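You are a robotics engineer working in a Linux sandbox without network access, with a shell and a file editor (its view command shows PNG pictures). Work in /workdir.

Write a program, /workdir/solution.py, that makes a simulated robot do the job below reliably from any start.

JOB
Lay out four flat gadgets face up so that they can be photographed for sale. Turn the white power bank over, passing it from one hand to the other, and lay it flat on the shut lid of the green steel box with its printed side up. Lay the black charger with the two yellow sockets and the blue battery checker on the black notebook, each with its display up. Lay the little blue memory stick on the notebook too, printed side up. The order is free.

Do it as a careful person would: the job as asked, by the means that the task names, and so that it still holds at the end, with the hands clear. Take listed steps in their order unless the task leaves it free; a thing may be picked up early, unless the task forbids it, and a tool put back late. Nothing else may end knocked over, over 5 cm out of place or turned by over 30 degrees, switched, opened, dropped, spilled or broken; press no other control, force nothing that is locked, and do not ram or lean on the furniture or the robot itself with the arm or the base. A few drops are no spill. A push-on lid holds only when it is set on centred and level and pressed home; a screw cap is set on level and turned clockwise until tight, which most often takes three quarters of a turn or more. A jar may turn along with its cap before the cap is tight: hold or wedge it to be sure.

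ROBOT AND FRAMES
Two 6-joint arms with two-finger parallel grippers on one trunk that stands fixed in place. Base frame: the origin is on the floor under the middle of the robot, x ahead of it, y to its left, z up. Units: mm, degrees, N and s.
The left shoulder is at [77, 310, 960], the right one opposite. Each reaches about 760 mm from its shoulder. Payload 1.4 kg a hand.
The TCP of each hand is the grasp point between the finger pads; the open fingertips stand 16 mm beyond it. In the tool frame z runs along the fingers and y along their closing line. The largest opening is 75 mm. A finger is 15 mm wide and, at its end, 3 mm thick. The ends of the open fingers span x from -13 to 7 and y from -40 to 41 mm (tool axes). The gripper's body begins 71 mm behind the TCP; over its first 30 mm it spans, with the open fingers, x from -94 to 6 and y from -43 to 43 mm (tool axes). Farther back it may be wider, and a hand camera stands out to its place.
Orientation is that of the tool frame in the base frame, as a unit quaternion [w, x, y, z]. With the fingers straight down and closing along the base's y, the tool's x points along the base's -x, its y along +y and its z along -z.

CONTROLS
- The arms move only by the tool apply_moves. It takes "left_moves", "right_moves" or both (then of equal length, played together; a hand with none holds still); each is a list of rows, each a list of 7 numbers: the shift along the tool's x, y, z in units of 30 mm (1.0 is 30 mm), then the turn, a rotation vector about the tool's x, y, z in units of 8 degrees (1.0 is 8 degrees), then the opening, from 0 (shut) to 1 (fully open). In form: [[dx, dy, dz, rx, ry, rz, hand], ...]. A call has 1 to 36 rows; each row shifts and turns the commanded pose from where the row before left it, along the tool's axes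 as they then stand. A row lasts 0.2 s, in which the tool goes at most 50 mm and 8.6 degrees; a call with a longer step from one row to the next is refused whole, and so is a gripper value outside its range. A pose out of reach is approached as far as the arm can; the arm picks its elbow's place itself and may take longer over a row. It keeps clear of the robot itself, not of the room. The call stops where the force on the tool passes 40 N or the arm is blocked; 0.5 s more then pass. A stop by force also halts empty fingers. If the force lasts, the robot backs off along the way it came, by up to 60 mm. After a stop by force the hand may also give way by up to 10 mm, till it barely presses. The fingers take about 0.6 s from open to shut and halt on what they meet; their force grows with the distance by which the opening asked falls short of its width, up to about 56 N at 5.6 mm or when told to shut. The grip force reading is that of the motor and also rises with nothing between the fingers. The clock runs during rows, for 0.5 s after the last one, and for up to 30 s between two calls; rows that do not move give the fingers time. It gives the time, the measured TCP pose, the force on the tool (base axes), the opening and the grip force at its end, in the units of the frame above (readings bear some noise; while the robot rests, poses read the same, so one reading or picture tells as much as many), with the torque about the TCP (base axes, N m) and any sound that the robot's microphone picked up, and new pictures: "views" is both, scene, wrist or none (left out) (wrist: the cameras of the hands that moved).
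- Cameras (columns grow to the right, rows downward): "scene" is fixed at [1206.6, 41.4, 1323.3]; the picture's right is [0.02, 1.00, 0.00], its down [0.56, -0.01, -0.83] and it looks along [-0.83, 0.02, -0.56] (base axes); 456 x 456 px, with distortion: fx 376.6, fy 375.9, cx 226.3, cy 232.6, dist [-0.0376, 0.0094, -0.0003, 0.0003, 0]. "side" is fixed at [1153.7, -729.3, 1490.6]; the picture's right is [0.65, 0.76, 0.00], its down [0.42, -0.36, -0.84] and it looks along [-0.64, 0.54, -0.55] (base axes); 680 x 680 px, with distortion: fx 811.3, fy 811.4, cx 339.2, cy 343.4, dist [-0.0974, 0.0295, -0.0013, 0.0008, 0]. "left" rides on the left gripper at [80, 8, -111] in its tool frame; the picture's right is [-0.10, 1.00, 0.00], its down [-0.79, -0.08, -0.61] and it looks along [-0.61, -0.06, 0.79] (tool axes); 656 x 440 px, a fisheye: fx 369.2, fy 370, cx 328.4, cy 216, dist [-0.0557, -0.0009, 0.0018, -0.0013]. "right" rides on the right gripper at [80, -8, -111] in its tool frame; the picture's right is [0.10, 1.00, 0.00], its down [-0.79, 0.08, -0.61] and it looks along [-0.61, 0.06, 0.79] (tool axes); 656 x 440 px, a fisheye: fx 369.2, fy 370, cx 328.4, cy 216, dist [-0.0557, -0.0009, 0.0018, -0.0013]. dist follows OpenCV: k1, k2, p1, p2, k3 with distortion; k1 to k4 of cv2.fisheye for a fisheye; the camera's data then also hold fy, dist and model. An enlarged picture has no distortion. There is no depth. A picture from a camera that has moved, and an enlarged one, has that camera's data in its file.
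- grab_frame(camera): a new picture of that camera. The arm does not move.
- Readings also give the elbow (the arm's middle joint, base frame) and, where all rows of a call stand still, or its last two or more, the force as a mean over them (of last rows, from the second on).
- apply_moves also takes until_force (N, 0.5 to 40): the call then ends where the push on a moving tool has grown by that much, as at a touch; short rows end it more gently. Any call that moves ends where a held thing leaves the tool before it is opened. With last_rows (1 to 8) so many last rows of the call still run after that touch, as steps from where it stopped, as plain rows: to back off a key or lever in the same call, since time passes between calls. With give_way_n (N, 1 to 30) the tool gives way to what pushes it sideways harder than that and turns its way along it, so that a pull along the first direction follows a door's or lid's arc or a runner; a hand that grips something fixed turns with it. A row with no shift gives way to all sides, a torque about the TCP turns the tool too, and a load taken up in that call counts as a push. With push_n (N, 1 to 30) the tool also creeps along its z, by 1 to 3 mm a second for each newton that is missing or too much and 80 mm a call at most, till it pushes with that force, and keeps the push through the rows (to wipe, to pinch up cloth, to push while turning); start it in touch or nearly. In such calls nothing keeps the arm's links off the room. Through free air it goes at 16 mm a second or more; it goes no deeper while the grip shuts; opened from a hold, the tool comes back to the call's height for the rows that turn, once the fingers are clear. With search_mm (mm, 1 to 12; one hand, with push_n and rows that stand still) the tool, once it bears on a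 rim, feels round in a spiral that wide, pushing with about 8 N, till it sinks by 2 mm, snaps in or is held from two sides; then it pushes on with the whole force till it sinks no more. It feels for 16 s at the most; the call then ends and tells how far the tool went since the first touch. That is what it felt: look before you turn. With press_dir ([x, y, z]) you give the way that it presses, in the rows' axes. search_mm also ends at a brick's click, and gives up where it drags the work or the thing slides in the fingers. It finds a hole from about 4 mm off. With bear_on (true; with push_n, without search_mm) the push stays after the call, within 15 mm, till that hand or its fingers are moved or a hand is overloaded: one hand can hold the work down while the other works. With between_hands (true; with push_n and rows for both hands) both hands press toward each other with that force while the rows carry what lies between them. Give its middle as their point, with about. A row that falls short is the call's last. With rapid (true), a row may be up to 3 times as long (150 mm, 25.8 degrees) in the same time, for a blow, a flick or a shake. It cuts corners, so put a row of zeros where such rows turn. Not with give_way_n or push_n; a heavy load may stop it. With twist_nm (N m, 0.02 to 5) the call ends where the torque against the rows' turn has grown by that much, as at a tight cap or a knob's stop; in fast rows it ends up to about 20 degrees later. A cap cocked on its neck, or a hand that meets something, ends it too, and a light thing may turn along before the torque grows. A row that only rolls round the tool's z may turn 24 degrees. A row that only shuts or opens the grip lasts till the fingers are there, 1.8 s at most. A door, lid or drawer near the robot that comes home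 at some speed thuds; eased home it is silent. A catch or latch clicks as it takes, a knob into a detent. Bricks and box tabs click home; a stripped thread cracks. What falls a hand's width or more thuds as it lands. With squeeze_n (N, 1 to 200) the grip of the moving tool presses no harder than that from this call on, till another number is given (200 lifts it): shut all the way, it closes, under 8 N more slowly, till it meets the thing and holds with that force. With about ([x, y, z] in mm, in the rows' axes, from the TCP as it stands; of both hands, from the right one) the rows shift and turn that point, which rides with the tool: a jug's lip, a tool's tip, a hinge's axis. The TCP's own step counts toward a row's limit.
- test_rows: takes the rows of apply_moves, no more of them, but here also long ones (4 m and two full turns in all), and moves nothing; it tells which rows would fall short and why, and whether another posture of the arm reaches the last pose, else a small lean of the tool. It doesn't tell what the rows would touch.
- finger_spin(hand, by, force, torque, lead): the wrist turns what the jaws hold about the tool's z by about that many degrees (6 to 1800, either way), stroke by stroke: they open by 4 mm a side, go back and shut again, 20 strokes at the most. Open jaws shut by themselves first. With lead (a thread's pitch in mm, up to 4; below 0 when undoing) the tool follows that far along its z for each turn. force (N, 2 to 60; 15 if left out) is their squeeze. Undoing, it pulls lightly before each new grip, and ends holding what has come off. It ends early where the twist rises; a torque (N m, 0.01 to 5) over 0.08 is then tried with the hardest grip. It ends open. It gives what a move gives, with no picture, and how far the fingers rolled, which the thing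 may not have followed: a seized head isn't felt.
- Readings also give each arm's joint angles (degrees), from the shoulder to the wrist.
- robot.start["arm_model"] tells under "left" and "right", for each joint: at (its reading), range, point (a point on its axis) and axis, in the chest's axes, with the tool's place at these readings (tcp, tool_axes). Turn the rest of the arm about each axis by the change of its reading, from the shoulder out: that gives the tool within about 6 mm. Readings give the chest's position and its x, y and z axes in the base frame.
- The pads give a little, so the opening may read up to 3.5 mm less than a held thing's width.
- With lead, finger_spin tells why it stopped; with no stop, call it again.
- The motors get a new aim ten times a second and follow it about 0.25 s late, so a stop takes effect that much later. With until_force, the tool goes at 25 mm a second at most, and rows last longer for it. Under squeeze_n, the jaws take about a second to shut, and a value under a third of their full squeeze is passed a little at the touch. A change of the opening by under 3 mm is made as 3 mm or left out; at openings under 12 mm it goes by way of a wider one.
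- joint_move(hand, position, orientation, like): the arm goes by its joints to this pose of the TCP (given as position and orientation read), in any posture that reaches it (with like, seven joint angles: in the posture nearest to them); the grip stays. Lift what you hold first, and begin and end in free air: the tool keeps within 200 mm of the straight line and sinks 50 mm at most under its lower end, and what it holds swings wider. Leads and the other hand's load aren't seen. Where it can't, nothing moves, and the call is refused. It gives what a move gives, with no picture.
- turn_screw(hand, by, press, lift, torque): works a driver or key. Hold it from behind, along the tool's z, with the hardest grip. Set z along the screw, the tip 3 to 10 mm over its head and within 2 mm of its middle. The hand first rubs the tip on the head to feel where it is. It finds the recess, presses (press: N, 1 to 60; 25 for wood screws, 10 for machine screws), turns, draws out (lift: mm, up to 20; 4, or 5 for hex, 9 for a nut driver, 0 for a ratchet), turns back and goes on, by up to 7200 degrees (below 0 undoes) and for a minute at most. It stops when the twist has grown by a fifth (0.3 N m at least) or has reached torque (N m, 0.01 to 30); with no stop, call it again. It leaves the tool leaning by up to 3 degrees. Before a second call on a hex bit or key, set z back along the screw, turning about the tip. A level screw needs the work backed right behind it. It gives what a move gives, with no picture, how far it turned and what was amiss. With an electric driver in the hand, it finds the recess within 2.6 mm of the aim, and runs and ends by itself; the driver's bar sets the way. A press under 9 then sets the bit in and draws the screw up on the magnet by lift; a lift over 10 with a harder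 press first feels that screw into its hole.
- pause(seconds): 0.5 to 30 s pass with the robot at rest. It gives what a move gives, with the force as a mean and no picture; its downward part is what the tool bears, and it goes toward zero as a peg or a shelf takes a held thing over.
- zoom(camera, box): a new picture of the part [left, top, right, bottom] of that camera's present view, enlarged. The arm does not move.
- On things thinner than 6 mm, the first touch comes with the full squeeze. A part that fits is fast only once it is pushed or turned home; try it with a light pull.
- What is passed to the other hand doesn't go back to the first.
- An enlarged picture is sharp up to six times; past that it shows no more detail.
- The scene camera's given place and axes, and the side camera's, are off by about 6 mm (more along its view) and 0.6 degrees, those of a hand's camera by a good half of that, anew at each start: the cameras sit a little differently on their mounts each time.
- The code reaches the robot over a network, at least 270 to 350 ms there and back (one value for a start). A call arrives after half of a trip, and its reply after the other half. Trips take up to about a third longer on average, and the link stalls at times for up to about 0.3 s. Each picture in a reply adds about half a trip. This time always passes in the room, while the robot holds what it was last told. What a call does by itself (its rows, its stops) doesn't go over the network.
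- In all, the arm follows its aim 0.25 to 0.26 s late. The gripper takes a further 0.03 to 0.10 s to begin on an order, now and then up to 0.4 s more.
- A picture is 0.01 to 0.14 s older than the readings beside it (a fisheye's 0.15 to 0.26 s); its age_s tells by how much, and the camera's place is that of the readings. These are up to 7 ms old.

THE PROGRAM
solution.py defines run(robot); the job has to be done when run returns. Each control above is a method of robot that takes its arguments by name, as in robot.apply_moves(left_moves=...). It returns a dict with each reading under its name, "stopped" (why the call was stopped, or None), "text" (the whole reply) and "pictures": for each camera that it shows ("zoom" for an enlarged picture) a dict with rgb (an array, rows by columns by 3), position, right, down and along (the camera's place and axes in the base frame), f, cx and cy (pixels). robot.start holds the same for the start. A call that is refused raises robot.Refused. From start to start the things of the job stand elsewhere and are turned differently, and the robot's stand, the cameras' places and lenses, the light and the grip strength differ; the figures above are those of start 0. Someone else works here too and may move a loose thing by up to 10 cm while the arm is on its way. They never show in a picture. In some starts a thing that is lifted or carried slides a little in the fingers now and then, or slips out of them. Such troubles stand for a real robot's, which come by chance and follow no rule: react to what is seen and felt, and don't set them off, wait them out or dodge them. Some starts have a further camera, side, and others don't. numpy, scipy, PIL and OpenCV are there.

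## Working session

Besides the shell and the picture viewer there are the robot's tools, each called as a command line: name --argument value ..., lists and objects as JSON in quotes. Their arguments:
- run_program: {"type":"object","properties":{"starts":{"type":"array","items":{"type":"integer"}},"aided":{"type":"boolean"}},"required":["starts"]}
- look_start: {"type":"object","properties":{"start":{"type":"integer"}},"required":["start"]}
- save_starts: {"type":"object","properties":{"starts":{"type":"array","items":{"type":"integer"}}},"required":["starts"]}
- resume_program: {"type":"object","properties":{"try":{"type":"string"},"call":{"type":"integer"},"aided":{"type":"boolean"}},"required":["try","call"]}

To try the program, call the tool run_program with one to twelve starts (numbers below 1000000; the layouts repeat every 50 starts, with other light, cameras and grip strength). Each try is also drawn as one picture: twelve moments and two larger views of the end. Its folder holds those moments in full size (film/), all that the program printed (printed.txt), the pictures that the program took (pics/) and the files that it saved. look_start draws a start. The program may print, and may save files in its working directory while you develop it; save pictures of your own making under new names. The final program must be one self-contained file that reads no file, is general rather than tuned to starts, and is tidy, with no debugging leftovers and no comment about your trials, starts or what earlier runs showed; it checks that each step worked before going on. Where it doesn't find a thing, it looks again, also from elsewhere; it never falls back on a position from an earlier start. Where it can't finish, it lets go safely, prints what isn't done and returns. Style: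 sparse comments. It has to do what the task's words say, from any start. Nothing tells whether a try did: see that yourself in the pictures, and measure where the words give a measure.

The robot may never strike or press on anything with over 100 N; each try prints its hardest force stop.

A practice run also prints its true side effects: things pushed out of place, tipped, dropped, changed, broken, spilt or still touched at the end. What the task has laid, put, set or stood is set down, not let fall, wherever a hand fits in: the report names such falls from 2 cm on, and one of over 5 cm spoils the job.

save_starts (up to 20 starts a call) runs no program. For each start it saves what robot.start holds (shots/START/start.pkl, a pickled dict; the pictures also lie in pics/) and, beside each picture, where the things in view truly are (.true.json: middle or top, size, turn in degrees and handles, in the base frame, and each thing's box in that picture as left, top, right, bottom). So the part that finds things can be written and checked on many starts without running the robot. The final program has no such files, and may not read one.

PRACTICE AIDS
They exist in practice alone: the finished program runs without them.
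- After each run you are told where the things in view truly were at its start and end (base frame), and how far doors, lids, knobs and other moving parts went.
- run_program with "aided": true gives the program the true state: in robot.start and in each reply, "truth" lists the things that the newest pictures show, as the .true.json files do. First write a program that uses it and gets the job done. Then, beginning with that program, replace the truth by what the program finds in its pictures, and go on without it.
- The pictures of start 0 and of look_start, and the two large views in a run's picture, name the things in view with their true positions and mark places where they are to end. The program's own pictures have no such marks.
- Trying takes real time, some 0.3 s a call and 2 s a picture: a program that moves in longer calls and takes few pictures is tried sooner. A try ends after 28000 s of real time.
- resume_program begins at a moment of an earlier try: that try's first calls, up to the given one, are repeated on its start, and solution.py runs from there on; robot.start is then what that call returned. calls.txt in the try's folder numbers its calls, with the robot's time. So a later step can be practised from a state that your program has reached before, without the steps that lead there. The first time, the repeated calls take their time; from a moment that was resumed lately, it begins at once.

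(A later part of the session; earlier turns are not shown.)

```bash
cd /workdir; wc -l src/*; cat src/f_job.py
```

```text
  162 src/a_geom.py
  218 src/b_camera.py
  309 src/c_things.py
  334 src/d_world.py
  278 src/e_arm.py
  484 src/f_job.py
 1785 total


# ---------------------------------------------------------------- the job

GOALS = {CHARGER: NOTEBOOK, CHECKER: NOTEBOOK, STICK: NOTEBOOK, BANK: BOX}
KINDS = (BOX, NOTEBOOK, BANK, CHECKER, CHARGER, STICK)
MIDDLE = frame(p=(430, -60, TABLE))
SEARCH_SPOTS = grid((440, 300, 580), (-110, 110, -330, 300))
MOST_TRIES, MOST_MISSES, MOST_STEPS = 12, 3, 44
# How far from the power bank's middle two hands hold it: from opposite faces, or both from the same one.
MIDDLE_GRIP, END_GRIP = 20.5, 47


class Job:
    def __init__(self, robot):
        self.link, self.world = Link(robot), World()
        self.left, self.right = self.arms = [Arm(self.link, hand) for hand in SIDE]
        self.scene, self.scene_camera = robot.start["pictures"]["scene"], None
        self.boxes = zoom_boxes(self.scene)
        self.face_up = {kind: kind is not BANK for kind in GOALS}
        self.fallen, self.passed = set(), False
        self.subject, self.aim, self.tries, self.misses = None, None, Counter(), Counter()

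    # ---- looking

    def park(self):
        for arm in sorted(self.arms, key=lambda arm: arm.pose[2, 3]):
            if distance(arm.pose, arm.rest) > 30:
                arm.travel(self.world, arm.rest, None if arm.load else OPEN)

    def register(self, arm):
        """Ties a parked arm to the scene by the gadget that its camera sees best."""
        picture, q, camera, levelled = arm.look()
        if levelled:
            view, shifts = View(picture, camera, WORK_LOW, WORK_HIGH, 1.0), [(0, np.zeros(3))]
            for kind in set(GADGETS) & set(self.world.poses):
                known = self.world.poses[kind]
                T, fit = settle(view, self.unhidden(view, kind), kind, known, 45, 0)
                shifts.append((fit - LEAST_FIT[kind], twist(T, known)[:3]))
            margin, shift = max(shifts, key=lambda item: item[0])
            arm.learn(q, shifted(camera, shift) @ inv(arm.mount), margin > 0)

    def scene_view(self):
        picture = self.link.zoom(self.boxes)
        if self.scene_camera is None:
            self.scene_camera = level_camera(picture, camera_of(self.scene))
        return self.without_hands(View(picture, self.scene_pose(), WORK_LOW - [60, 0], WORK_HIGH + [0, 140], 1.0))

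    def scene_pose(self):
        return camera_of(self.scene) if self.scene_camera is None else self.scene_camera

    def scene_detail(self, T, radius, cell):
        """The scene camera's enlarged view of what lies round a pose."""
        spot, limit = place(inv(self.scene_pose()), T[None, :3, 3]), np.array(self.scene["rgb"].shape[1::-1])
        size = int(min(2 * radius * self.scene["f"] / spot[0, 2], *limit))
        corner = np.clip(project(self.scene, spot)[0][0] - size / 2, 0, limit - size).astype(int)
        picture = self.link.zoom([[*corner.tolist(), *(corner + size).tolist()]])
        low, high = T[:2, 3] - 1.4 * radius, T[:2, 3] + 1.4 * radius
        return self.without_hands(View(picture, self.scene_pose(), low, high, cell, T[2, 3]))

    def without_hands(self, view):
        for arm in self.arms:
            load = [corners_of(arm.load.kind, arm.pose @ inv(arm.load.grasp), 8)] if arm.load else []
            view.seen *= 1 - view.shadow(hand_hulls(arm.pose, arm.width) + load)
        return view

    def unhidden(self, view, kind, under=()):
        """The part of a view where no other thing can stand in front of this one."""
        return view.seen * (1 - view.shadow(self.world.silhouettes(1.5, (kind, NOTEBOOK, *under))))

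    def confirm(self, view, kind):
        """A thing's pose if it is still about where it was, else None."""
        T = self.world.poses[kind]
        T, fit = settle(view, self.unhidden(view, kind, self.world.under(kind, T)), kind, T, 9, 9)
        return T if fit > LEAST_FIT[kind] + (-0.1 if kind in SUPPORTS else 0.1) and kind not in self.fallen else None

    def find(self, view, kind, hint):
        """Looks for a thing all over the view, on whatever it may lie."""
        world, found = self.world, []
        least = LEAST_FIT[kind] * (1 - 0.07 * self.misses[kind])
        for under in [[]] + [[s] for s in SUPPORTS if s in world.poses and kind not in SUPPORTS]:
            seen = self.unhidden(view, kind, under)
            for T, fit in candidates(view, seen, kind, world.top_of(*under) if under else TABLE):
                if kind in PRINTS and not under:
                    rim, out = outline(kind, T, view.eye, 4)
                    fit *= min(1.0, 0.3 + 1.2 * float(mean_at(view, seen, view.tones["mat"], rim + 9 * out, 0.6)))
                if kind is NOTEBOOK:
                    fit += 0.12 * face_match(view, seen, kind, T, 2.5)
                if hint is not None:
                    fit += 0.14 if distance(T, hint) < 15 else 0.07 * (distance(T, hint) < 130)
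                if world.under(kind, T) == under and T[0, 3] > world.edge and fit > least:
                    found.append((fit + 0.1 * len(under), T))
        if found:
            T = max(found, key=lambda item: item[0])[1]
            world.poses[kind] = T @ flat(0, 0, 0, 180) if kind is BOX and T[0, 0] < 0 else T

    def survey(self):
        """Finds everything anew, with the hands out of the way; what the scene camera misses, they look for."""
        self.park()
        view, world = self.scene_view(), self.world
        world.find_edge(view)
        hints, confirmed = world.poses, {kind: self.confirm(view, kind) for kind in world.poses}
        world.poses = {kind: T for kind, T in confirmed.items() if T is not None}
        for kind in KINDS:
            if kind not in world.poses:
                self.find(view, kind, hints.get(kind))
        world.map_clutter(view)
        for arm in self.arms:
            if len(arm.shots) < 3 and not arm.load:
                self.register(arm)
        missing = [kind for kind in KINDS if kind not in world.poses and self.misses[kind] < MOST_MISSES]
        if missing:
            self.search(missing, hints)
            world.map_clutter(view)
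        for kind in PRINTS:
            if kind in world.poses:
                self.check_face(self.scene_detail(world.poses[kind], 95, 0.4), kind, world.poses[kind], LEAST_PRINT[kind])

    def check_face(self, view, kind, T, least):
        """Tells from its print which side of a thing is up; it takes more to overrule what is known."""
        strength, in_view = print_strength(view, self.unhidden(view, kind, self.world.under(kind, T)), kind, T)
        doubt = 1 if kind in self.fallen else 0.4 if self.face_up[kind] else 2
        printed = strength > doubt * least
        if printed or in_view:
            self.face_up[kind] = printed

    def search(self, missing, hints):
        world = self.world
        for spot in [*(hints[kind][:2, 3] for kind in missing if kind in hints), *SEARCH_SPOTS]:
            plan = plan_look(world, self.arms, spot)
            if plan and not set(missing) <= set(world.poses):
                arm, tool = plan
                other = self.right if arm is self.left else self.left
                if distance(other.pose, other.rest) > 30:
                    self.park()
                arm.travel(world, tool, OPEN)
                view = View(*arm.calibrate(), spot - 230, spot + 230, 1.0)
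                for kind in missing:
                    if kind not in world.poses:
                        self.find(view, kind, hints.get(kind))
        self.park()
        self.misses.update(kind for kind in missing if kind not in world.poses)

    def sight(self, arm, kind, close):
        """Measures a thing with a hand's camera; gives how far it lies from where it was thought."""
        world, expected = self.world, self.world.poses[kind]
        picture, q, camera, levelled = arm.look()
        view = View(picture, camera, expected[:2, 3] - 170, expected[:2, 3] + 170, 0.5)
        slack = 11 + 1.5 * np.linalg.norm(arm.doubt(q)[:2])
        reach = slack if close else slack + 15
        seen = self.unhidden(view, kind, SUPPORTS)
        T, fit = settle(view, seen, kind, expected, reach, 7)
        if fit < 0.88 and any(better > max(fit + 0.12, LEAST_FIT[kind]) and distance(elsewhere, T) > 8 for elsewhere, better
                              in candidates(view, seen, kind, expected[2, 3] - kind.size[2] / 2, 2)):
            raise Setback(f"the {kind.name} was moved")
        # The hand's shadow blurs how far off a plain thing is; a face that glares leaves only the near end to go by.
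        sideways = close and kind in PRINTS
        if kind not in PRINTS and fit < LEAST_FIT[kind]:
            end, score = best_of(around(expected, reach, 0.75, 0, 1), lambda P: end_match(view, kind, P, kind.tone))
            if score > max(fit, 0.6):
                T, fit, sideways = end, score, True
        near = distance(T, expected) < slack + 6 * sideways
        if fit < LEAST_FIT[kind] * (0.62 if near else 0.9):
            raise Setback(f"the {kind.name} isn't where it was")
        if kind is BANK and not close:
            face_up = self.face_up[kind]
            self.check_face(view, kind, T, 0.55 * LEAST_PRINT[kind])
            if self.face_up[kind] != face_up:
                raise Setback(f"the {kind.name} lies the other way up")
        local = inv(expected) @ T
        swing = (yaw_of(local) + 90) % 180 - 90
        T = expected @ flat(0 if sideways and near else local[0, 3], local[1, 3], 0, swing)
        if levelled:
            unmoved = near and abs(swing) < 3.5
            arm.learn(q, shifted(camera, twist(T, expected)[:3] * unmoved) @ inv(arm.mount), unmoved)
            T = arm.true_pose(q) @ arm.mount @ inv(camera) @ T
        world.poses[kind] = flat(*T[:2, 3], expected[2, 3], yaw_of(T))
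        return distance(T, expected)

    def follow_support(self, arm, support):
        """Checks from the scene camera that what the load is to lie on hasn't been moved; gives its motion."""
        world, old, kind = self.world, self.world.poses[support], arm.load.kind
        view = self.scene_detail(old, 190, 0.8)
        T, fit = settle(view, self.unhidden(view, support, (kind,)), support, old, 8, 4)
        if fit < 0.55 or distance(T, old) > 6:
            view = self.scene_view()
            T, fit = settle(view, self.unhidden(view, support, (kind,)), support, old, 110, 30)
        if fit < 0.6 or distance(T, old) < 10:
            return np.eye(4)
        motion = T @ flat(0, 0, 0, 0 if (inv(old) @ T)[0, 0] > 0 else 180) @ inv(old)
        for other in [k for k in world.poses if world.lies_on(k, support, -20)] + [support]:
            world.poses[other] = motion @ world.poses[other]
        return motion

    def sight_held(self, arm, kind, T, doubt):
        """The pose of a thing in the other hand, near T, from this hand's camera above it, and how sure that is."""
        picture, _, camera = arm.snapshot()
        view, local = View(picture, inv(T) @ camera, (-125, -75), (125, 75), 0.5, kind.size[2] / 2), np.eye(4)
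        if doubt > 4:
            x, y, z, yaw = grid(spread(33, 3), spread(16, 2), spread(10, 5), spread(4, 4)).T
            local, _ = best_of(flat(x, y, z, yaw), lambda P: rim_match(view, kind, P) - distance(P, local) / 1000)
        local, support = snap(view, view.seen, kind, local, "any", [doubt] * 3 + [doubt / 2] * 3, (4, 3, 2, 1.5))
        return T @ local, support

    # ---- handling

    def approach(self, arm, kind, grasp, width, tolerance):
        """Brings the fingertips to just above a thing, by sight; gives the pose that they are to go down to."""
        world, tolerance = self.world, np.array(tolerance)
        self.aim = world.poses[kind] @ grasp
        arm.travel(world, over(self.aim), width)
        if self.sight(arm, kind, False) > 15 and not np.isfinite(
                world.visit_cost(arm, (world.poses[kind] @ grasp)[None], width, (kind, *world.under(kind, self.aim)))[0]):
            raise Setback(f"the {kind.name} was moved")
        rise = (max(0, kind.size[2] / 2 - grasp[2, 3] + 16) + 7) * UP
        for _ in range(4):
            arm.go(shifted(world.poses[kind] @ grasp, rise), tolerance)
            self.sight(arm, kind, True)
            miss = np.abs(arm.error(shifted(world.poses[kind] @ grasp, rise)) / tolerance).max()
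            if miss < 1.3:
                break
        if miss > 3:
            raise Setback(f"the {arm.hand} hand doesn't settle over the {kind.name}")
        return world.poses[kind] @ grasp

    def pick(self, arm, kind, grasp):
        width = GRIPS[kind][0]
        tolerance = (3, min(2.5, (width - kind.size[1]) / 7), 3, 1.2, 1.2, 1.2)
        for _ in range(2):
            target = self.approach(arm, kind, grasp, width, tolerance)
            if arm.descend(target):
                break
            arm.line(shifted(target, 35 * UP))
        else:
            raise Setback(f"the fingers don't get round the {kind.name}")
        arm.set_width(0)
        if not arm.holds(kind):
            arm.set_width(width)
            raise Setback(f"the grip on the {kind.name} missed")
        arm.take(kind, frame(grasp[:3, :3], (inv(self.world.poses[kind]) @ arm.pose)[:3, 3] * [1, 0, 1]))
        arm.line(shifted(arm.pose, 22 * UP), 6)
        arm.check_load()
        if arm.watch_load(arm.snapshot()[0]) > 7 and self.tries[kind] < MOST_TRIES / 2:
            self.let_go(arm, arm.touch_down(frame(target[:3, :3], (self.world.poses[kind] @ arm.load.grasp)[:3, 3]), 5))
            raise Setback(f"the {kind.name} slid in the fingers")

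    def let_go(self, arm, aim):
        arm.release(release_width(arm.load.kind))
        arm.line(shifted(aim, 45 * UP), 9, aim)

    def lay(self, arm, target, support, insist=False):
        """Carries the load to the target pose, sets it down and draws the open hand away."""
        world, load, kind = self.world, arm.load, arm.load.kind
        tallest = max([k.size[2] for k in GOALS if k is not kind and support and world.lies_on(k, support, -20)] + [18])
        hover, self.aim = (tallest + 10) * UP, target @ load.grasp
        for _ in range(3):
            arm.travel(world, shifted(self.aim, hover))
            arm.check_load()
            arm.watch_load(arm.calibrate()[0])
            if support:
                target = self.follow_support(arm, support) @ target
            if np.allclose(self.aim, target @ load.grasp):
                break
            self.aim = target @ load.grasp
            if not np.isfinite(reach_cost(arm, self.aim)):
                raise Setback(f"the place for the {kind.name} is out of reach")
        arm.trim(shifted(self.aim, hover), (6, 4, 6, 2, 2, 2), 1)
        arm.go(shifted(self.aim, 10 * UP), (3, 2, 3, 1.2, 1.2, 1.2), 8, 3)
        arm.check_load()
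        aim = arm.touch_down(self.aim, 5)
        held_up = arm.pose[2, 3] - self.aim[2, 3]
        if held_up > 8 and not insist:
            arm.take(kind, shifted(load.grasp, held_up * UP))
            arm.line(shifted(aim, hover), 9, aim)
            raise Setback(f"the {kind.name} doesn't come down flat")
        world.poses[kind] = target
        self.fallen.discard(kind)
        self.let_go(arm, aim)

    def set_aside(self, arm, insist=False):
        kind, grasp = arm.load.kind, arm.load.grasp
        spots, _ = free_spots(self.world, arm, kind, grasp, arm.pose, MIDDLE)
        if len(spots) == 0:
            raise Setback(f"there is no room for the {kind.name}")
        self.lay(arm, spots[0], None, insist)

    def slide(self, kind, arm, press, shift):
        """Draws a thing along the table with two fingertips on its top."""
        world = self.world
        target = self.approach(arm, kind, inv(world.poses[kind]) @ press, press_width(kind), (3, 3, 3, 1.5, 1.5, 1.5))
        aim = arm.touch_down(target, 24 if kind is BANK else 16)
        start = arm.pose
        step = shift = shift * (1 + 7 / np.linalg.norm(shift))   # the thing trails the fingers a little
        for _ in range(4):
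            arm.line(shifted(aim, step), 6, aim)
            aim, step = shifted(aim, step), (start[:3, 3] + shift - arm.pose[:3, 3]) * [1, 1, 0]
            if np.linalg.norm(step) < 6 or np.linalg.norm(aim[:2, 3] - arm.pose[:2, 3]) > 45:
                break
        moved = twist(start, arm.pose)[:3] * [1, 1, 0]
        world.poses[kind] = shifted(world.poses[kind], moved)
        rest = frame(target[:3, :3], arm.pose[:3, 3])
        arm.line(rest, 6, aim)
        arm.line(shifted(rest, 35 * UP), 9, rest)
        if np.linalg.norm(moved) < 8:
            raise Setback(f"the {kind.name} doesn't slide")

    def pass_over(self, kind):
        """The right hand holds the thing out, and the left takes it from its printed side."""
        right, left, world = self.right, self.left, self.world
        giving = flat(0, 0, 0, 0 if right.load.grasp[0, 0] < 0 else 180) @ right.load.grasp
        if self.face_up[kind]:
            taking = grasp_on(kind, -1.5 * MIDDLE_GRIP, 36, 180)
        else:
            giving, taking = TURNED @ giving, grasp_on(kind, MIDDLE_GRIP, 25)
        meeting = plan_pass(world, kind, right, giving, left, taking)
        if meeting is None:
            raise Setback(f"there is no room to pass the {kind.name}")
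        right.travel(world, meeting @ giving)
        right.trim(meeting @ giving, (5, 5, 5, 2, 2, 2), 2)
        right.check_load()
        T = right.pose @ inv(giving)
        left.travel(world, T @ taking @ frame(p=(25, 0, -95)), OPEN)
        T, _ = self.sight_held(left, kind, T, 6)
        T = self.take_over(kind, T, taking)
        right.release(OPEN)
        self.face_up[kind] = self.passed = True
        right.line(shifted(right.pose, -35 * np.sign(giving[2, 2]) * T[:3, 2] - 40 * right.pose[:3, 2]), 9)
        left.check_load()
        right.travel(world, right.rest)

    def take_over(self, kind, T, taking):
        """Shuts the left hand, by sight, on the thing that the right holds near T; gives its pose."""
        right, left = self.right, self.left
        near, tolerance = shifted(taking, (kind.size[2] + 8) * UP), np.array([3, 1, 2.5, 1.2, 1.2, 1.2])
        for _ in range(3):
            left.bias = np.zeros(6)
            left.go(T @ shifted(near, 22 * UP), 2 * tolerance, tries=1)
            T, _ = self.sight_held(left, kind, T, 3)
            for _ in range(4):
                left.go(T @ near, tolerance, 8)
                T, support = self.sight_held(left, kind, T, 2)
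                if np.all(np.abs(left.error(T @ near)) < 1.3 * tolerance):
                    break
            right.check_load()
            if support < 0.3:
                raise Setback(f"the left hand doesn't see the {kind.name}")
            held = inv(right.pose) @ T
            left.descend(T @ taking, T[:3, 2])
            if (inv(right.pose @ held) @ left.pose)[2, 3] - taking[2, 3] < 4:
                left.set_width(0)
                if left.holds(kind):
                    T = right.pose @ held
                    left.take(kind, frame(taking[:3, :3], (inv(T) @ left.pose)[:3, 3] * [1, 0, 1]))
                    left.line(left.pose)
                    return T
                left.set_width(OPEN)
        raise Setback(f"the left hand's fingers don't get round the {kind.name}")

    def recover(self):
        """Frees the hands: an empty one draws back, a full one sets its load down on the table."""
        for arm in sorted(self.arms, key=lambda arm: arm.load is not None):
            for attempt in range(3):
                try:
                    if arm.load and not arm.holds(arm.load.kind):
                        self.fallen.add(arm.load.kind)
                        arm.release(OPEN)
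                    if arm.load and attempt < 2:
                        self.set_aside(arm, attempt > 0)
                    elif arm.load:
                        self.fallen.add(arm.load.kind)
                        arm.touch_down(shifted(arm.pose, (TABLE + 25 - arm.pose[2, 3]) * UP), 8)
                        arm.release(OPEN)
                    if distance(arm.pose, arm.rest) > 30:
                        arm.set_width(min(OPEN, arm.width + 12))
                        arm.line(shifted(arm.pose, 15 * UP - 30 * arm.pose[:3, 2]))
                        arm.travel(self.world, arm.rest, OPEN)
                    break
                except Setback as setback:
                    self.note(setback)

    def note(self, setback):
        print("Setback:", setback)
        if self.aim is not None:
            self.world.shunned.append(self.aim)
        self.aim = None

    # ---- steps

    def gadget_step(self, remaining):
        world, arms = self.world, self.arms
        plan = plan_gadget(world, arms, remaining)
        for kind in GADGETS:
            if (plan is None or plan.cost >= NO_ROOM) and kind in world.poses and kind not in remaining:
                other = plan_gadget(world, arms, [*remaining, kind])
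                plan = other if other and other.cost < NO_ROOM else plan
        if plan:
            self.subject = plan.kind
            self.pick(plan.arm, plan.kind, plan.grasp)
            return self.lay(plan.arm, plan.target, plan.support)
        self.subject = kind = min(remaining, key=self.tries.__getitem__)
        grasps, own = grasps_of(kind)

        def pick_cost(poses):
            return np.min([world.pick_cost(arm, kind, poses[:, None], grasps) + own for arm in arms], (0, 2))

        slide = pick_cost(world.poses[kind][None])[0] > 10 and plan_slide(world, arms, kind, pick_cost)
        if not slide:
            raise Setback(f"there is no way to take the {kind.name} to the notebook")
        self.slide(kind, *slide)

    def bank_step(self):
        world, self.subject = self.world, BANK
        turned = self.passed and self.face_up[BANK]
        arm = self.left if turned else self.right
        if turned:
            along, tilts = spread(MIDDLE_GRIP, MIDDLE_GRIP), (10, 20, 27, 34)
        elif self.face_up[BANK]:
            along, tilts = (-END_GRIP,), (40, 45)
        else:
            along, tilts = (-MIDDLE_GRIP,), (10, 20, 27, 34)
        along, tilt, azimuth = grid(along, tilts, (0, 180)).T
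        grasps, own = grasp_on(BANK, along, tilt, azimuth), ((tilt - np.mean(tilts)) / 15) ** 2
        cost = world.pick_cost(arm, BANK, world.poses[BANK], grasps) + own
        if cost.min() > 3 and not world.under(BANK, world.poses[BANK]):
            slide = plan_slide(world, self.arms if turned else [arm], BANK,
                               lambda poses: 3 * (world.pick_cost(arm, BANK, poses[:, None], grasps) + own).min(1))
            if slide:
                return self.slide(BANK, *slide)
        if not np.isfinite(cost.min()):
            return self.bring_in_reach(arm, BANK, grasps[own.argmin()])
        self.pick(arm, BANK, grasps[cost.argmin()])
        if not turned:
            self.pass_over(BANK)
        yaw = 0 if self.left.load.grasp[0, 0] < 0 else 180
        self.lay(self.left, world.poses[BOX] @ flat(0, 5, (BOX.size[2] + BANK.size[2]) / 2 + 1, yaw), BOX)

    def bring_in_reach(self, arm, kind, grasp):
        world, (grasps, _) = self.world, grasps_of(kind)
        picking = np.array([world.pick_cost(either, kind, world.poses[kind], grasps) for either in self.arms])
        plan = plan_relay(world, self.arms, Carry(0, kind, arm, grasp, MIDDLE), picking)
        if plan is None:
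            raise Setback(f"the {arm.hand} hand can't get at the {kind.name}")
        self.pick(plan.arm, kind, plan.grasp)
        self.lay(plan.arm, plan.target, None)

    def flaw(self, kind):
        """What is still amiss with a thing's place, or None."""
        for needed in (kind, GOALS[kind]):
            if needed not in self.world.poses:
                return f"the {needed.name} wasn't found"
        if not self.world.lies_on(kind, GOALS[kind], -4):
            return f"the {kind.name} doesn't lie on the {GOALS[kind].name}"
        if kind is BANK and not (self.passed and self.face_up[kind]):
            return "the power bank isn't turned over from hand to hand"
        return f"the {kind.name} fell and wasn't set down again" if kind in self.fallen else None

    def step(self):
        """Looks, and does the next thing; tells whether there is anything left to try."""
        self.subject = self.aim = None
        self.survey()
        todo = [kind for kind in GOALS if self.flaw(kind) and self.tries[kind] < MOST_TRIES]
        ready = [kind for kind in todo if kind in self.world.poses and GOALS[kind] in self.world.poses]
        if any(kind in GADGETS for kind in ready):
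            self.gadget_step([kind for kind in ready if kind in GADGETS])
        elif ready:
            self.bank_step()
        return bool(ready) or any(max(self.misses[kind], self.misses[GOALS[kind]]) < MOST_MISSES for kind in todo)

    def run(self):
        for _ in range(MOST_STEPS):
            try:
                if not self.step():
                    break
            except Setback as setback:
                self.note(setback)
                self.recover()
            self.tries[self.subject] += 1
        self.recover()
        flaws = [*filter(None, map(self.flaw, GOALS)), *(f"the {k.name} lies face down" for k in GOALS if not self.face_up[k])]
        print("Not done: " + "; ".join(dict.fromkeys(flaws)) if flaws else "Done: all four things lie in their places.")


def run(robot):
    Job(robot).run()
```

```bash
cd /workdir; cat src/c_things.py; cat dev/pics.py; cat dev/t10.py
```

```text
# ---------------------------------------------------------------- finding things

@dataclass(frozen=True, eq=False)
class Kind:
    name: str
    size: tuple         # of the body: length, width, height
    corner: float       # radius of the upright edges
    bevel: float        # radius of the level edges
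    weight: float       # N
    tone: str           # the colour by which it stands out
    marks: tuple = ()   # light patches on its face: x from, x to, y from, y to


CHARGER = Kind("charger", (102, 58, 33), 7, 3, 2.4, "dark",
               ((-30, 25, -18, 22), (34.5, 44.5, 6, 22), (-42, -37, -10, 16), (33.5, 45.5, -23, -19.5),
                (33.5, 45.5, -1.5, 2), (-29, 25, -23.3, -20.3)))
CHECKER = Kind("checker", (84, 50, 18), 5, 2, 0.9, "blue", ((-33.5, 33.5, -9.5, 17), (-27, 27, -20.7, -16.5)))
STICK = Kind("memory stick", (46, 18, 9), 3, 2, 0.1, "indigo", ((-14, 5, -2.5, 2.5),))
BANK = Kind("power bank", (140, 68, 16), 8, 3, 2.5, "white")
NOTEBOOK = Kind("notebook", (210, 148, 13), 4, 0, 3, "plain", ((41, 52, -30, 26),))
BOX = Kind("box", (234, 158, 73), 8, 1, 15, "green")
GADGETS, SUPPORTS = (CHARGER, CHECKER, STICK), (NOTEBOOK, BOX)
LEAST_FIT = {CHARGER: 0.72, CHECKER: 0.72, STICK: 0.6, BANK: 0.66, NOTEBOOK: 0.68, BOX: 0.66}
# The line of print: its box, the step to the bare face beside it, and whether it is lighter (1) or darker (-1).
PRINTS = {BANK: ((-39.7, -37.7, -15, 15), (4.5, 0), -1), STICK: ((-13, 4, -1.5, 1.5), (0, 4.5), 1)}
LEAST_PRINT = {BANK: 0.04, STICK: 0.06}
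PROUD = {CHARGER: (1, 1, 3, 3), CHECKER: (0, 0, 2, 0), STICK: (0, 12, 0, 0), NOTEBOOK: (0, 0, 0, 7)}


def bounds_of(kind):
    """Low and high corner of a thing in its own axes, with plug, sockets or spiral."""
    back, front, right, left = PROUD.get(kind, (0, 0, 0, 0))
    half = np.array(kind.size) / 2
    return -half - [back, right, 0], half + [front, left, 0]


def corners_of(kind, T, margin=0.0):
    low, high = bounds_of(kind)
    return place(T, grid(*zip(low - margin, high + margin)))


class View:
    """A picture redrawn on a level plane as seen from above, with a map for each tone."""

    def __init__(self, picture, camera, low, high, cell, height=TABLE, neutral=None):
        self.eye, self.low, self.cell, self.height = camera[:3, 3], np.asarray(low, float), cell, height
        X, Y = np.meshgrid(*(np.arange(a, b, cell) for a, b in zip(low, high)), indexing="ij")
        uv, seen = on_plane(picture, camera, X, Y, height)
        self.seen = seen.astype(np.float32)
        self.rgb = cv2.remap(picture["rgb"], uv, None, cv2.INTER_CUBIC, borderMode=cv2.BORDER_REPLICATE)
        log = np.log(self.rgb.astype(np.float32) + 10)
        self.gray = log.mean(2)
        light = cv2.morphologyEx(blur(self.gray, 0.4 / cell), cv2.MORPH_CLOSE, disc(4 / cell))
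        lines = cv2.morphologyEx(light - blur(self.gray, 0.4 / cell), cv2.MORPH_CLOSE, disc(6 / cell))
        lines = cv2.morphologyEx(lines, cv2.MORPH_OPEN, disc(5 / cell))
        if neutral is None:
            neutral = np.median(log[seen & (lines >= np.percentile(lines[seen], 70))], 0) if seen.any() else np.zeros(3)
        self.neutral = neutral
        red, green, blue = np.moveaxis(blur(log, 0.6 / cell) - neutral, 2, 0)
        rough = max(0.08, np.percentile(lines[seen], 75)) if seen.any() else 1
        smooth = 1 - ramp(lines / rough, 0.2, 0.5)
        shade = light - neutral.mean()
        hue = dict(blue=ramp(blue - red, 0.35, 0.7), green=ramp(green - blue, 0.12, 0.3))
        plain = smooth * (1 - np.maximum(hue["blue"], hue["green"]))
        indigo = ramp(blue - red, 0.2, 0.45) * ramp((blue - green) / np.maximum(blue - red, 0.1), 0.41, 0.48)
        self.tones = dict(hue, indigo=cv2.morphologyEx(indigo, cv2.MORPH_CLOSE, disc(8 / cell)),
                          white=plain * ramp(shade, 0.05, 0.35),
                          dark=np.maximum(plain * ramp(-shade, -0.5, -0.1), ramp(-shade, 0.2, 0.7) * (1 - hue["blue"])),
                          plain=plain * (1 - 0.5 * ramp(shade, -0.1, 0.3)))
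        if cell == 1:
            mat = mat_response(self.gray, self.seen, self.low)[1]
            self.tones["mat"] = cv2.resize(mat, self.gray.shape[::-1])
        bluer, greener = (blue - red).astype(np.float32), 2 * (green - blue).astype(np.float32)
        self.edges = dict(blue=bluer, indigo=bluer, green=greener, white=self.gray, dark=-light,
                          plain=0.5 * smooth - 0.5 * light, any=log)

    def pixels(self, points):
        ray = points - self.eye
        spot = self.eye[:2] + ray[..., :2] * ((self.height - self.eye[2]) / np.minimum(ray[..., 2:], -1))
        return ((spot - self.low) / self.cell)[..., ::-1]

    def shadow(self, solids):
        mask = np.zeros(self.seen.shape, np.uint8)
        for points in solids:
            cv2.fillConvexPoly(mask, cv2.convexHull(np.clip(self.pixels(points), -2e4, 2e4).astype(np.int32)), 1)
        return mask


def outline(kind, T, eye, spacing):
    """Points on the straight runs of a body's silhouette, and their outward directions."""
    half = np.array(kind.size) / 2
    points, normals = [], []
    for axis, side in itertools.product((0, 1), (-1, 1)):
        n = max(2, round((kind.size[1 - axis] - 2 * kind.corner) / spacing))
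        along = ((np.arange(n) + 0.5) / n * 2 - 1) * (half[1 - axis] - kind.corner)
        normal = side * np.eye(3)[axis]
        points.append(along[:, None] * np.eye(3)[1 - axis] + normal * (half[axis] - kind.bevel))
        normals.append(np.tile(normal, (n, 1)))
    points, normals = np.concatenate(points), np.concatenate(normals)
    ray = place(inv(T), eye[None]) - points
    out, up = (ray * normals).sum(-1, keepdims=True), ray[..., 2:]
    graze = (normals * up - UP * out) / np.hypot(out, up)
    level = 1 if kind is NOTEBOOK else np.sign(graze[..., 2:])
    points = points + kind.bevel * graze + UP * level * (half[2] - kind.bevel)
    return place(T, points), normals @ np.swapaxes(T[..., :3, :3], -1, -2)


def marked(kind, x, y):
    return sum((ramp(np.minimum(x - x0, x1 - x), -1, 1) * ramp(np.minimum(y - y0, y1 - y), -1, 1)
                for x0, x1, y0, y1 in kind.marks), 0 * x)


def mean_at(view, seen, image, points, doubt=0.0):
    pixels = view.pixels(points)
    weight = sample(seen, pixels)
    return ((sample(image, pixels) * weight).mean(-1) + 0.15 * doubt) / (weight.mean(-1) + 0.15)


def fill(view, seen, kind, T):
    x, y = grid(*(np.linspace(-1, 1, n) * (s / 2 - kind.bevel - 1.5) for s, n in zip(kind.size, (9, 5)))).T
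    face = stack(x, y, kind.size[2] / 2)[marked(kind, x, y) < 0.5]
    return mean_at(view, seen, view.tones[kind.tone], place(T, face))


def match(view, seen, kind, T):
    """How well the tone fills the body and ends at its outline, from 0 to 1, for many poses."""
    tone, gap = view.tones[kind.tone], 1.5 + kind.size[1] / 40
    rim, out = outline(kind, T, view.eye, kind.size[1] / 5)
    inner = mean_at(view, seen, tone, np.concatenate([rim - gap * out, rim - 1.6 * gap * out], -2))
    outer = mean_at(view, seen, tone, np.concatenate([rim + gap * out, rim + 2.5 * gap * out], -2), 0.3)
    return (0.65 * inner + 0.35 * fill(view, seen, kind, T) - outer + 0.04) / 0.87


def face_match(view, seen, kind, T, gap=1.0):
    """How much of the rims of its markings the top face shows, from 0 to 1, for many poses."""
    points, normals = [], []
    for x0, x1, y0, y1 in kind.marks:
        ring = np.array([[x0, y0, 0], [x1, y0, 0], [x1, y1, 0], [x0, y1, 0], [x0, y0, 0]])
        for a, b in zip(ring, ring[1:]):
            length = np.linalg.norm(b - a)
            n = max(1, round(length / 3.5))
            points.append(a + (b - a) * (np.arange(n)[:, None] + 0.5) / n + UP * kind.size[2] / 2)
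            normals.append(np.tile(np.cross(b - a, UP) / length, (n, 1)))
    points, normals = np.concatenate(points), np.concatenate(normals)
    inner, outer = (view.pixels(place(T, points + side * gap * normals)) for side in (-1, 1))
    gray, weight = blur(view.gray, 0.6 * gap / view.cell), sample(seen, inner)
    contrast = sample(gray, inner) - sample(gray, outer)
    contrast = contrast / (np.abs(contrast) + 0.08)
    return 1.3 * (contrast * weight).sum(-1) / np.maximum(weight.sum(-1), 0.6 * len(points))


def rim_match(view, kind, T):
    """How much of the outline shows as an edge of any colour, for many poses; the ends count as much as the sides."""
    rim, out = outline(kind, T, view.eye, 6)
    inner, outer = (view.pixels(rim + side * 2.5 * out) for side in (-1, 1))
    colours, weight = blur(view.edges["any"], 1 / view.cell), sample(view.seen, inner) * sample(view.seen, outer)
    contrast = np.abs(sample(colours, inner) - sample(colours, outer)).max(-1)
    ends = np.abs((out * T[..., None, :3, 0]).sum(-1))
    return (weight * (1 + ends) * contrast / (contrast + 0.15)).sum(-1) / ((weight * (1 + ends)).sum(-1) + 10)


def end_match(view, kind, T, edges):
    """How sharply the end that faces the eye stands out, from 0 to 1, for many poses."""
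    x, y, z = np.array(kind.size) / 2
    near = np.sign(place(inv(T), view.eye[None])[..., :1])
    rise, run = np.linspace(kind.bevel + 2 - z, z - kind.bevel - 2, 5), np.linspace(kind.corner - y, y - kind.corner, 6)
    back, foot = x - 0.8 * kind.corner, 0.4 * kind.bevel
    rim = np.concatenate([stack(back, -y, rise), stack(back, y, rise), stack(x - foot, run, foot - z)])
    out = np.repeat([[0, -1, 0], [0, 1, 0], [0.5, 0, -0.8]], [5, 5, 6], 0)
    image, score = blur(view.edges[edges], 0.8 / view.cell), 0
    for gap in (1, 2.5):
        inner, outer = (view.pixels(place(T, (rim + side * gap * out) * stack(near[..., 0], 1, 1))) for side in (-1, 1))
        contrast = sample(image, inner) - sample(image, outer)
        if edges == "any":
            contrast = 1.3 * np.abs(contrast).max(-1)
        contrast = contrast * sample(view.seen, inner) * sample(view.seen, outer)
        score = score + 0.65 * (contrast / (np.abs(contrast) + 0.3)).mean(-1)
    return score


def print_strength(view, seen, kind, T):
    """How strongly a line of print stands out from the top face toward either end, and whether both ends are in view."""
    (x0, x1, y0, y1), (dx, dy), sign = PRINTS[kind]
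    x, y = grid(np.linspace(x0, x1, 13), np.linspace(y0, y1, 13)).T
    poses = T @ flat(0, 0, 0, np.array([0, 180]))[:, None] @ frame(p=spread(1.5, 0.125)[:, None] * [dx, dy, 0])
    strips = np.array([view.pixels(place(poses, stack(x + k * dx, y + k * dy, kind.size[2] / 2))) for k in (0, -1, 1)])
    shown = sample(seen, strips).min(0)
    line, *flanks = sign * (sample(view.gray, strips) * shown).sum(-1) / np.maximum(shown.sum(-1), 0.4 * len(x))
    return float((line - np.maximum(*flanks)).max()), bool(shown.mean((1, 2)).min() > 0.6)


def snap(view, seen, kind, T, edges, sigma=(8, 8, 0, 0, 0, 6), reaches=(4, 2.5, 1.5, 1.5)):
    """Draws a pose onto the edges in the view; sigma (mm, degrees) is its freedom in its own axes."""
    run = np.linspace(-0.5, 0.5, 13) * min(16, kind.size[1] / 2)
    start, free = T, np.array(sigma) > 0
    prior = np.diag(1 / np.array(sigma, float)[free] ** 2)
    for reach in reaches:
        rim, out = outline(kind, T, view.eye, np.ptp(run))
        offsets = spread(reach + 1, 0.25)
        strips = rim[:, None, None] + offsets[:, None, None] * out[:, None, None] + \
            run[:, None] * np.cross(T[:3, 2], out)[:, None, None]
        pixels = view.pixels(strips)
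        shown = sample(seen, pixels).min(1)
        share = shown / (shown.sum(1, keepdims=True) + 1e-6)
        profile = np.einsum("nor...,nr->no...", sample(view.edges[edges], pixels), share)
        fall = profile[:, :-8] - profile[:, 8:]
        fall = np.abs(fall).max(-1) if edges == "any" else np.maximum(fall, 0)
        offsets = offsets[4:-4]
        peak = (fall * (1 - 0.3 * (offsets / reach) ** 2)).argmax(1)
        top = fall[np.arange(len(peak)), peak]
        near = np.maximum(fall - 0.7 * top[:, None], 0) * (np.abs(offsets - offsets[peak, None]) < 1.3)
        error = near @ offsets / (near.sum(1) + 1e-9)
        weight = ramp(top, 0.04, 0.25) * shown.mean(1)
        # An edge is seen to move only across the plane that it spans with the eye.
        across = np.cross(np.cross(T[:3, 2], out), rim - view.eye)
        across = across / (across * out).sum(1, keepdims=True) @ T[:3, :3]
        A = np.c_[across, np.radians(np.cross(place(inv(T), rim), across))][:, free]
        back = inv(T) @ start
        step = np.zeros(6)
        step[free] = robust_solve(A, error, weight / 0.6 ** 2, 0.4 * reach, prior,
                                  prior @ np.r_[back[:3, 3], turn_vector(back[:3, :3])][free])
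        T = T @ frame(turn(step[3:]), step[:3])
    support = (weight * (np.abs(error - A @ step[free]) < 1)).sum()
    return T, support / max(shown.mean(1).sum(), 0.4 * len(rim))


def around(T, reach, step, swing, swing_step):
    x, y, yaw = grid(spread(reach, step), spread(reach, step), spread(swing, swing_step)).T
    return T @ flat(x, y, 0, yaw)


def best_of(poses, score):
    scores = np.concatenate([score(part) for part in np.array_split(poses, len(poses) // 2000 + 1)])
    return poses[scores.argmax()], float(scores.max())


def settle(view, seen, kind, T, reach, swing):
    """The best pose near T, and how well it fits."""
    if kind in (CHARGER, CHECKER):
        for step, swing_step, gap in ((1.5, 3, 1.5), (0.5, 1, 1), (0.25, 0.4, 1)):
            T, score = best_of(around(T, reach, step, swing, swing_step), lambda P: face_match(view, seen, kind, P, gap))
            reach, swing = 1.1 * step, 1.1 * swing_step
        return T, score * min(1.0, 0.4 + float(fill(view, seen, kind, T)))
    step, swing_step = 1 + kind.size[1] / 30, 450 / (kind.size[0] + 40)
    for _ in range(2):
        T, _ = best_of(around(T, reach, step, swing, swing_step), lambda P: match(view, seen, kind, P))
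        reach, step, swing, swing_step = step, step / 2, swing_step, swing_step / 3
    T, _ = snap(view, seen, kind, T, kind.tone)
    if kind.marks:
        T, _ = best_of(T @ flat(0, 0, 0, np.array([0, 180])), lambda P: face_match(view, seen, kind, P, 1.5))
    return T, float(match(view, seen, kind, T))


def fit_grasp(picture, mount, kind, grasp):
    """The grasp on a held thing as its hand's picture shows it; it changes only where the thing has clearly slid."""
    eye = frame(about(0, 180), (0, 0, 120))
    view, tool = View(picture, eye, (-110, -70), (110, 100), 0.5, 0), eye @ inv(mount)

    def slid(slides):
        return grasp @ inv(frame(about(1, slides[..., 2]), stack(slides[..., 0], 0, slides[..., 1])))

    def score(slides):
        T = tool @ inv(slid(slides))
        face = face_match(view, view.seen, kind, T, 1.2) if kind.marks else 0
        return rim_match(view, kind, T) + 0.6 * (end_match(view, kind, T, "any") + face) \
            - np.linalg.norm(slides / [250, 250, 90], axis=1)

    slide, _ = best_of(grid(spread(18, 2), np.arange(-6, kind.size[2], 2), spread(15, 3)), score)
    slide, best = best_of(slide + grid(spread(2, 1), spread(2, 1), spread(3, 1)), score)
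    return slid(slide) if best > score(grid(*[spread(3, 1.5)] * 2, (0,))).max() + 0.2 else grasp


def tone_seeds(view, seen, kind, z):
    x, y = grid(*(np.arange(a, b, max(4, kind.size[1] / 7)) for a, b in zip(WORK_LOW, WORK_HIGH))).T
    size = int(kind.size[1] / view.cell)
    filled = sample(cv2.blur(view.tones[kind.tone] * seen, (size, size)), view.pixels(stack(x, y, z)))
    keep = np.argsort(-filled)[:max(1, min(1500, np.count_nonzero(filled > 0.3)))]
    poses = flat(x[keep, None], y[keep, None], z, np.arange(0, 180, 12.0)).reshape(-1, 4, 4)
    return poses, np.concatenate([match(view, seen, kind, P) for P in np.array_split(poses, len(poses) // 2000 + 1)])


def face_seeds(view, seen, kind, z):
    X, Y = np.meshgrid(*(np.arange(a, b, 2.0) for a, b in zip(WORK_LOW, WORK_HIGH)), indexing="ij")
    pixels = view.pixels(stack(X, Y, z + kind.size[2] / 2))
    slopes = np.gradient(sample(blur(view.gray, 1.5 / view.cell), pixels))
    weight = sample(seen, pixels) / (np.hypot(*slopes) + 0.04)
    best, yaws = np.zeros(X.shape, np.float32), np.zeros(X.shape)
    U, V = np.meshgrid(spread(54, 2), spread(54, 2), indexing="ij")
    for yaw in range(0, 360, 6):
        kernels = np.gradient(marked(kind, *np.moveaxis(stack(U, V) @ about(2, yaw)[:2, :2], 2, 0)))
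        score = sum(cv2.filter2D(s * weight, -1, k) for s, k in zip(slopes, kernels)) / np.hypot(*kernels).sum()
        yaws[score > best] = yaw
        best = np.maximum(best, score)
    peaks = best >= cv2.dilate(best, disc(4))
    return flat(X[peaks], Y[peaks], z, yaws[peaks]), best[peaks]


def candidates(view, seen, kind, base=TABLE, count=4):
    """The best few poses of a thing anywhere in the view, each with its fit."""
    by_face = kind in (CHARGER, CHECKER)
    poses, scores = (face_seeds if by_face else tone_seeds)(view, seen, kind, base + kind.size[2] / 2)
    found = []
    while len(found) < count and scores.max() > 0.15:
        seed = poses[scores.argmax()]
        found.append(settle(view, seen, kind, seed, *((3, 6) if by_face else (max(4, kind.size[1] / 7), 12))))
        scores[distance(poses, seed) < kind.size[1] / 2] = 0
    return sorted(found, key=lambda fit: -fit[1])
from h5 import *
ims=[]
for a in sys.argv[1:]:
    r,n=a.split(':'); run=glob.glob('/workdir/runs/'+r.replace('/','_start'))[0]; p=load(picindex(run)[int(n)])
    im=cv2.resize(p['rgb'],(492,330),interpolation=cv2.INTER_AREA); cv2.putText(im,a,(2,320),0,0.5,(255,255,0),1); ims.append(im)
save('near',sheet(ims,3))
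from t7 import *
out=[]
for run in sorted(glob.glob('/workdir/runs/01[4-8]*')):
    rec=pickle.load(open(run+'/rec.pkl','rb')); d=pickle.load(open(run+'/looks.pkl','rb')); log=open(run+'/log.txt').read()
    B=flat(*map(float,re.search(r'box\[(\S+) (\S+) (\S+) y(\S+)\]',log).groups()))
    for s in sights(run):
        if s['kind'] is not BANK or s['fit']<0.55 or s['close']: continue
        r=[r for r in rec if r['n']<=s['n']][-1]
        pic=mask_hand(s['pic'],d['arms'][r['hand']][0],r['w'])
        v=View(pic,s['camera'],s['exp'][:2,3]-90,s['exp'][:2,3]+90,0.5); j=Job.__new__(Job); j.world=World(); j.world.poses={BOX:B}
        seen=j.unhidden(v,BANK,j.world.under(BANK,s['got']))
        p,inv_=print_strength(v,seen,BANK,s['got']); out.append((p,inv_,r['w'],run[-11:-9]+'/'+run[-3:]+':%d'%s['n']))
o=sorted(out); print(len(o),sum(x[1] for x in o)); print(' '.join('%s=%.3f%s(%d)'%(x[3],x[0],'' if x[1] else '?',x[2]) for x in o[-36:]))
```

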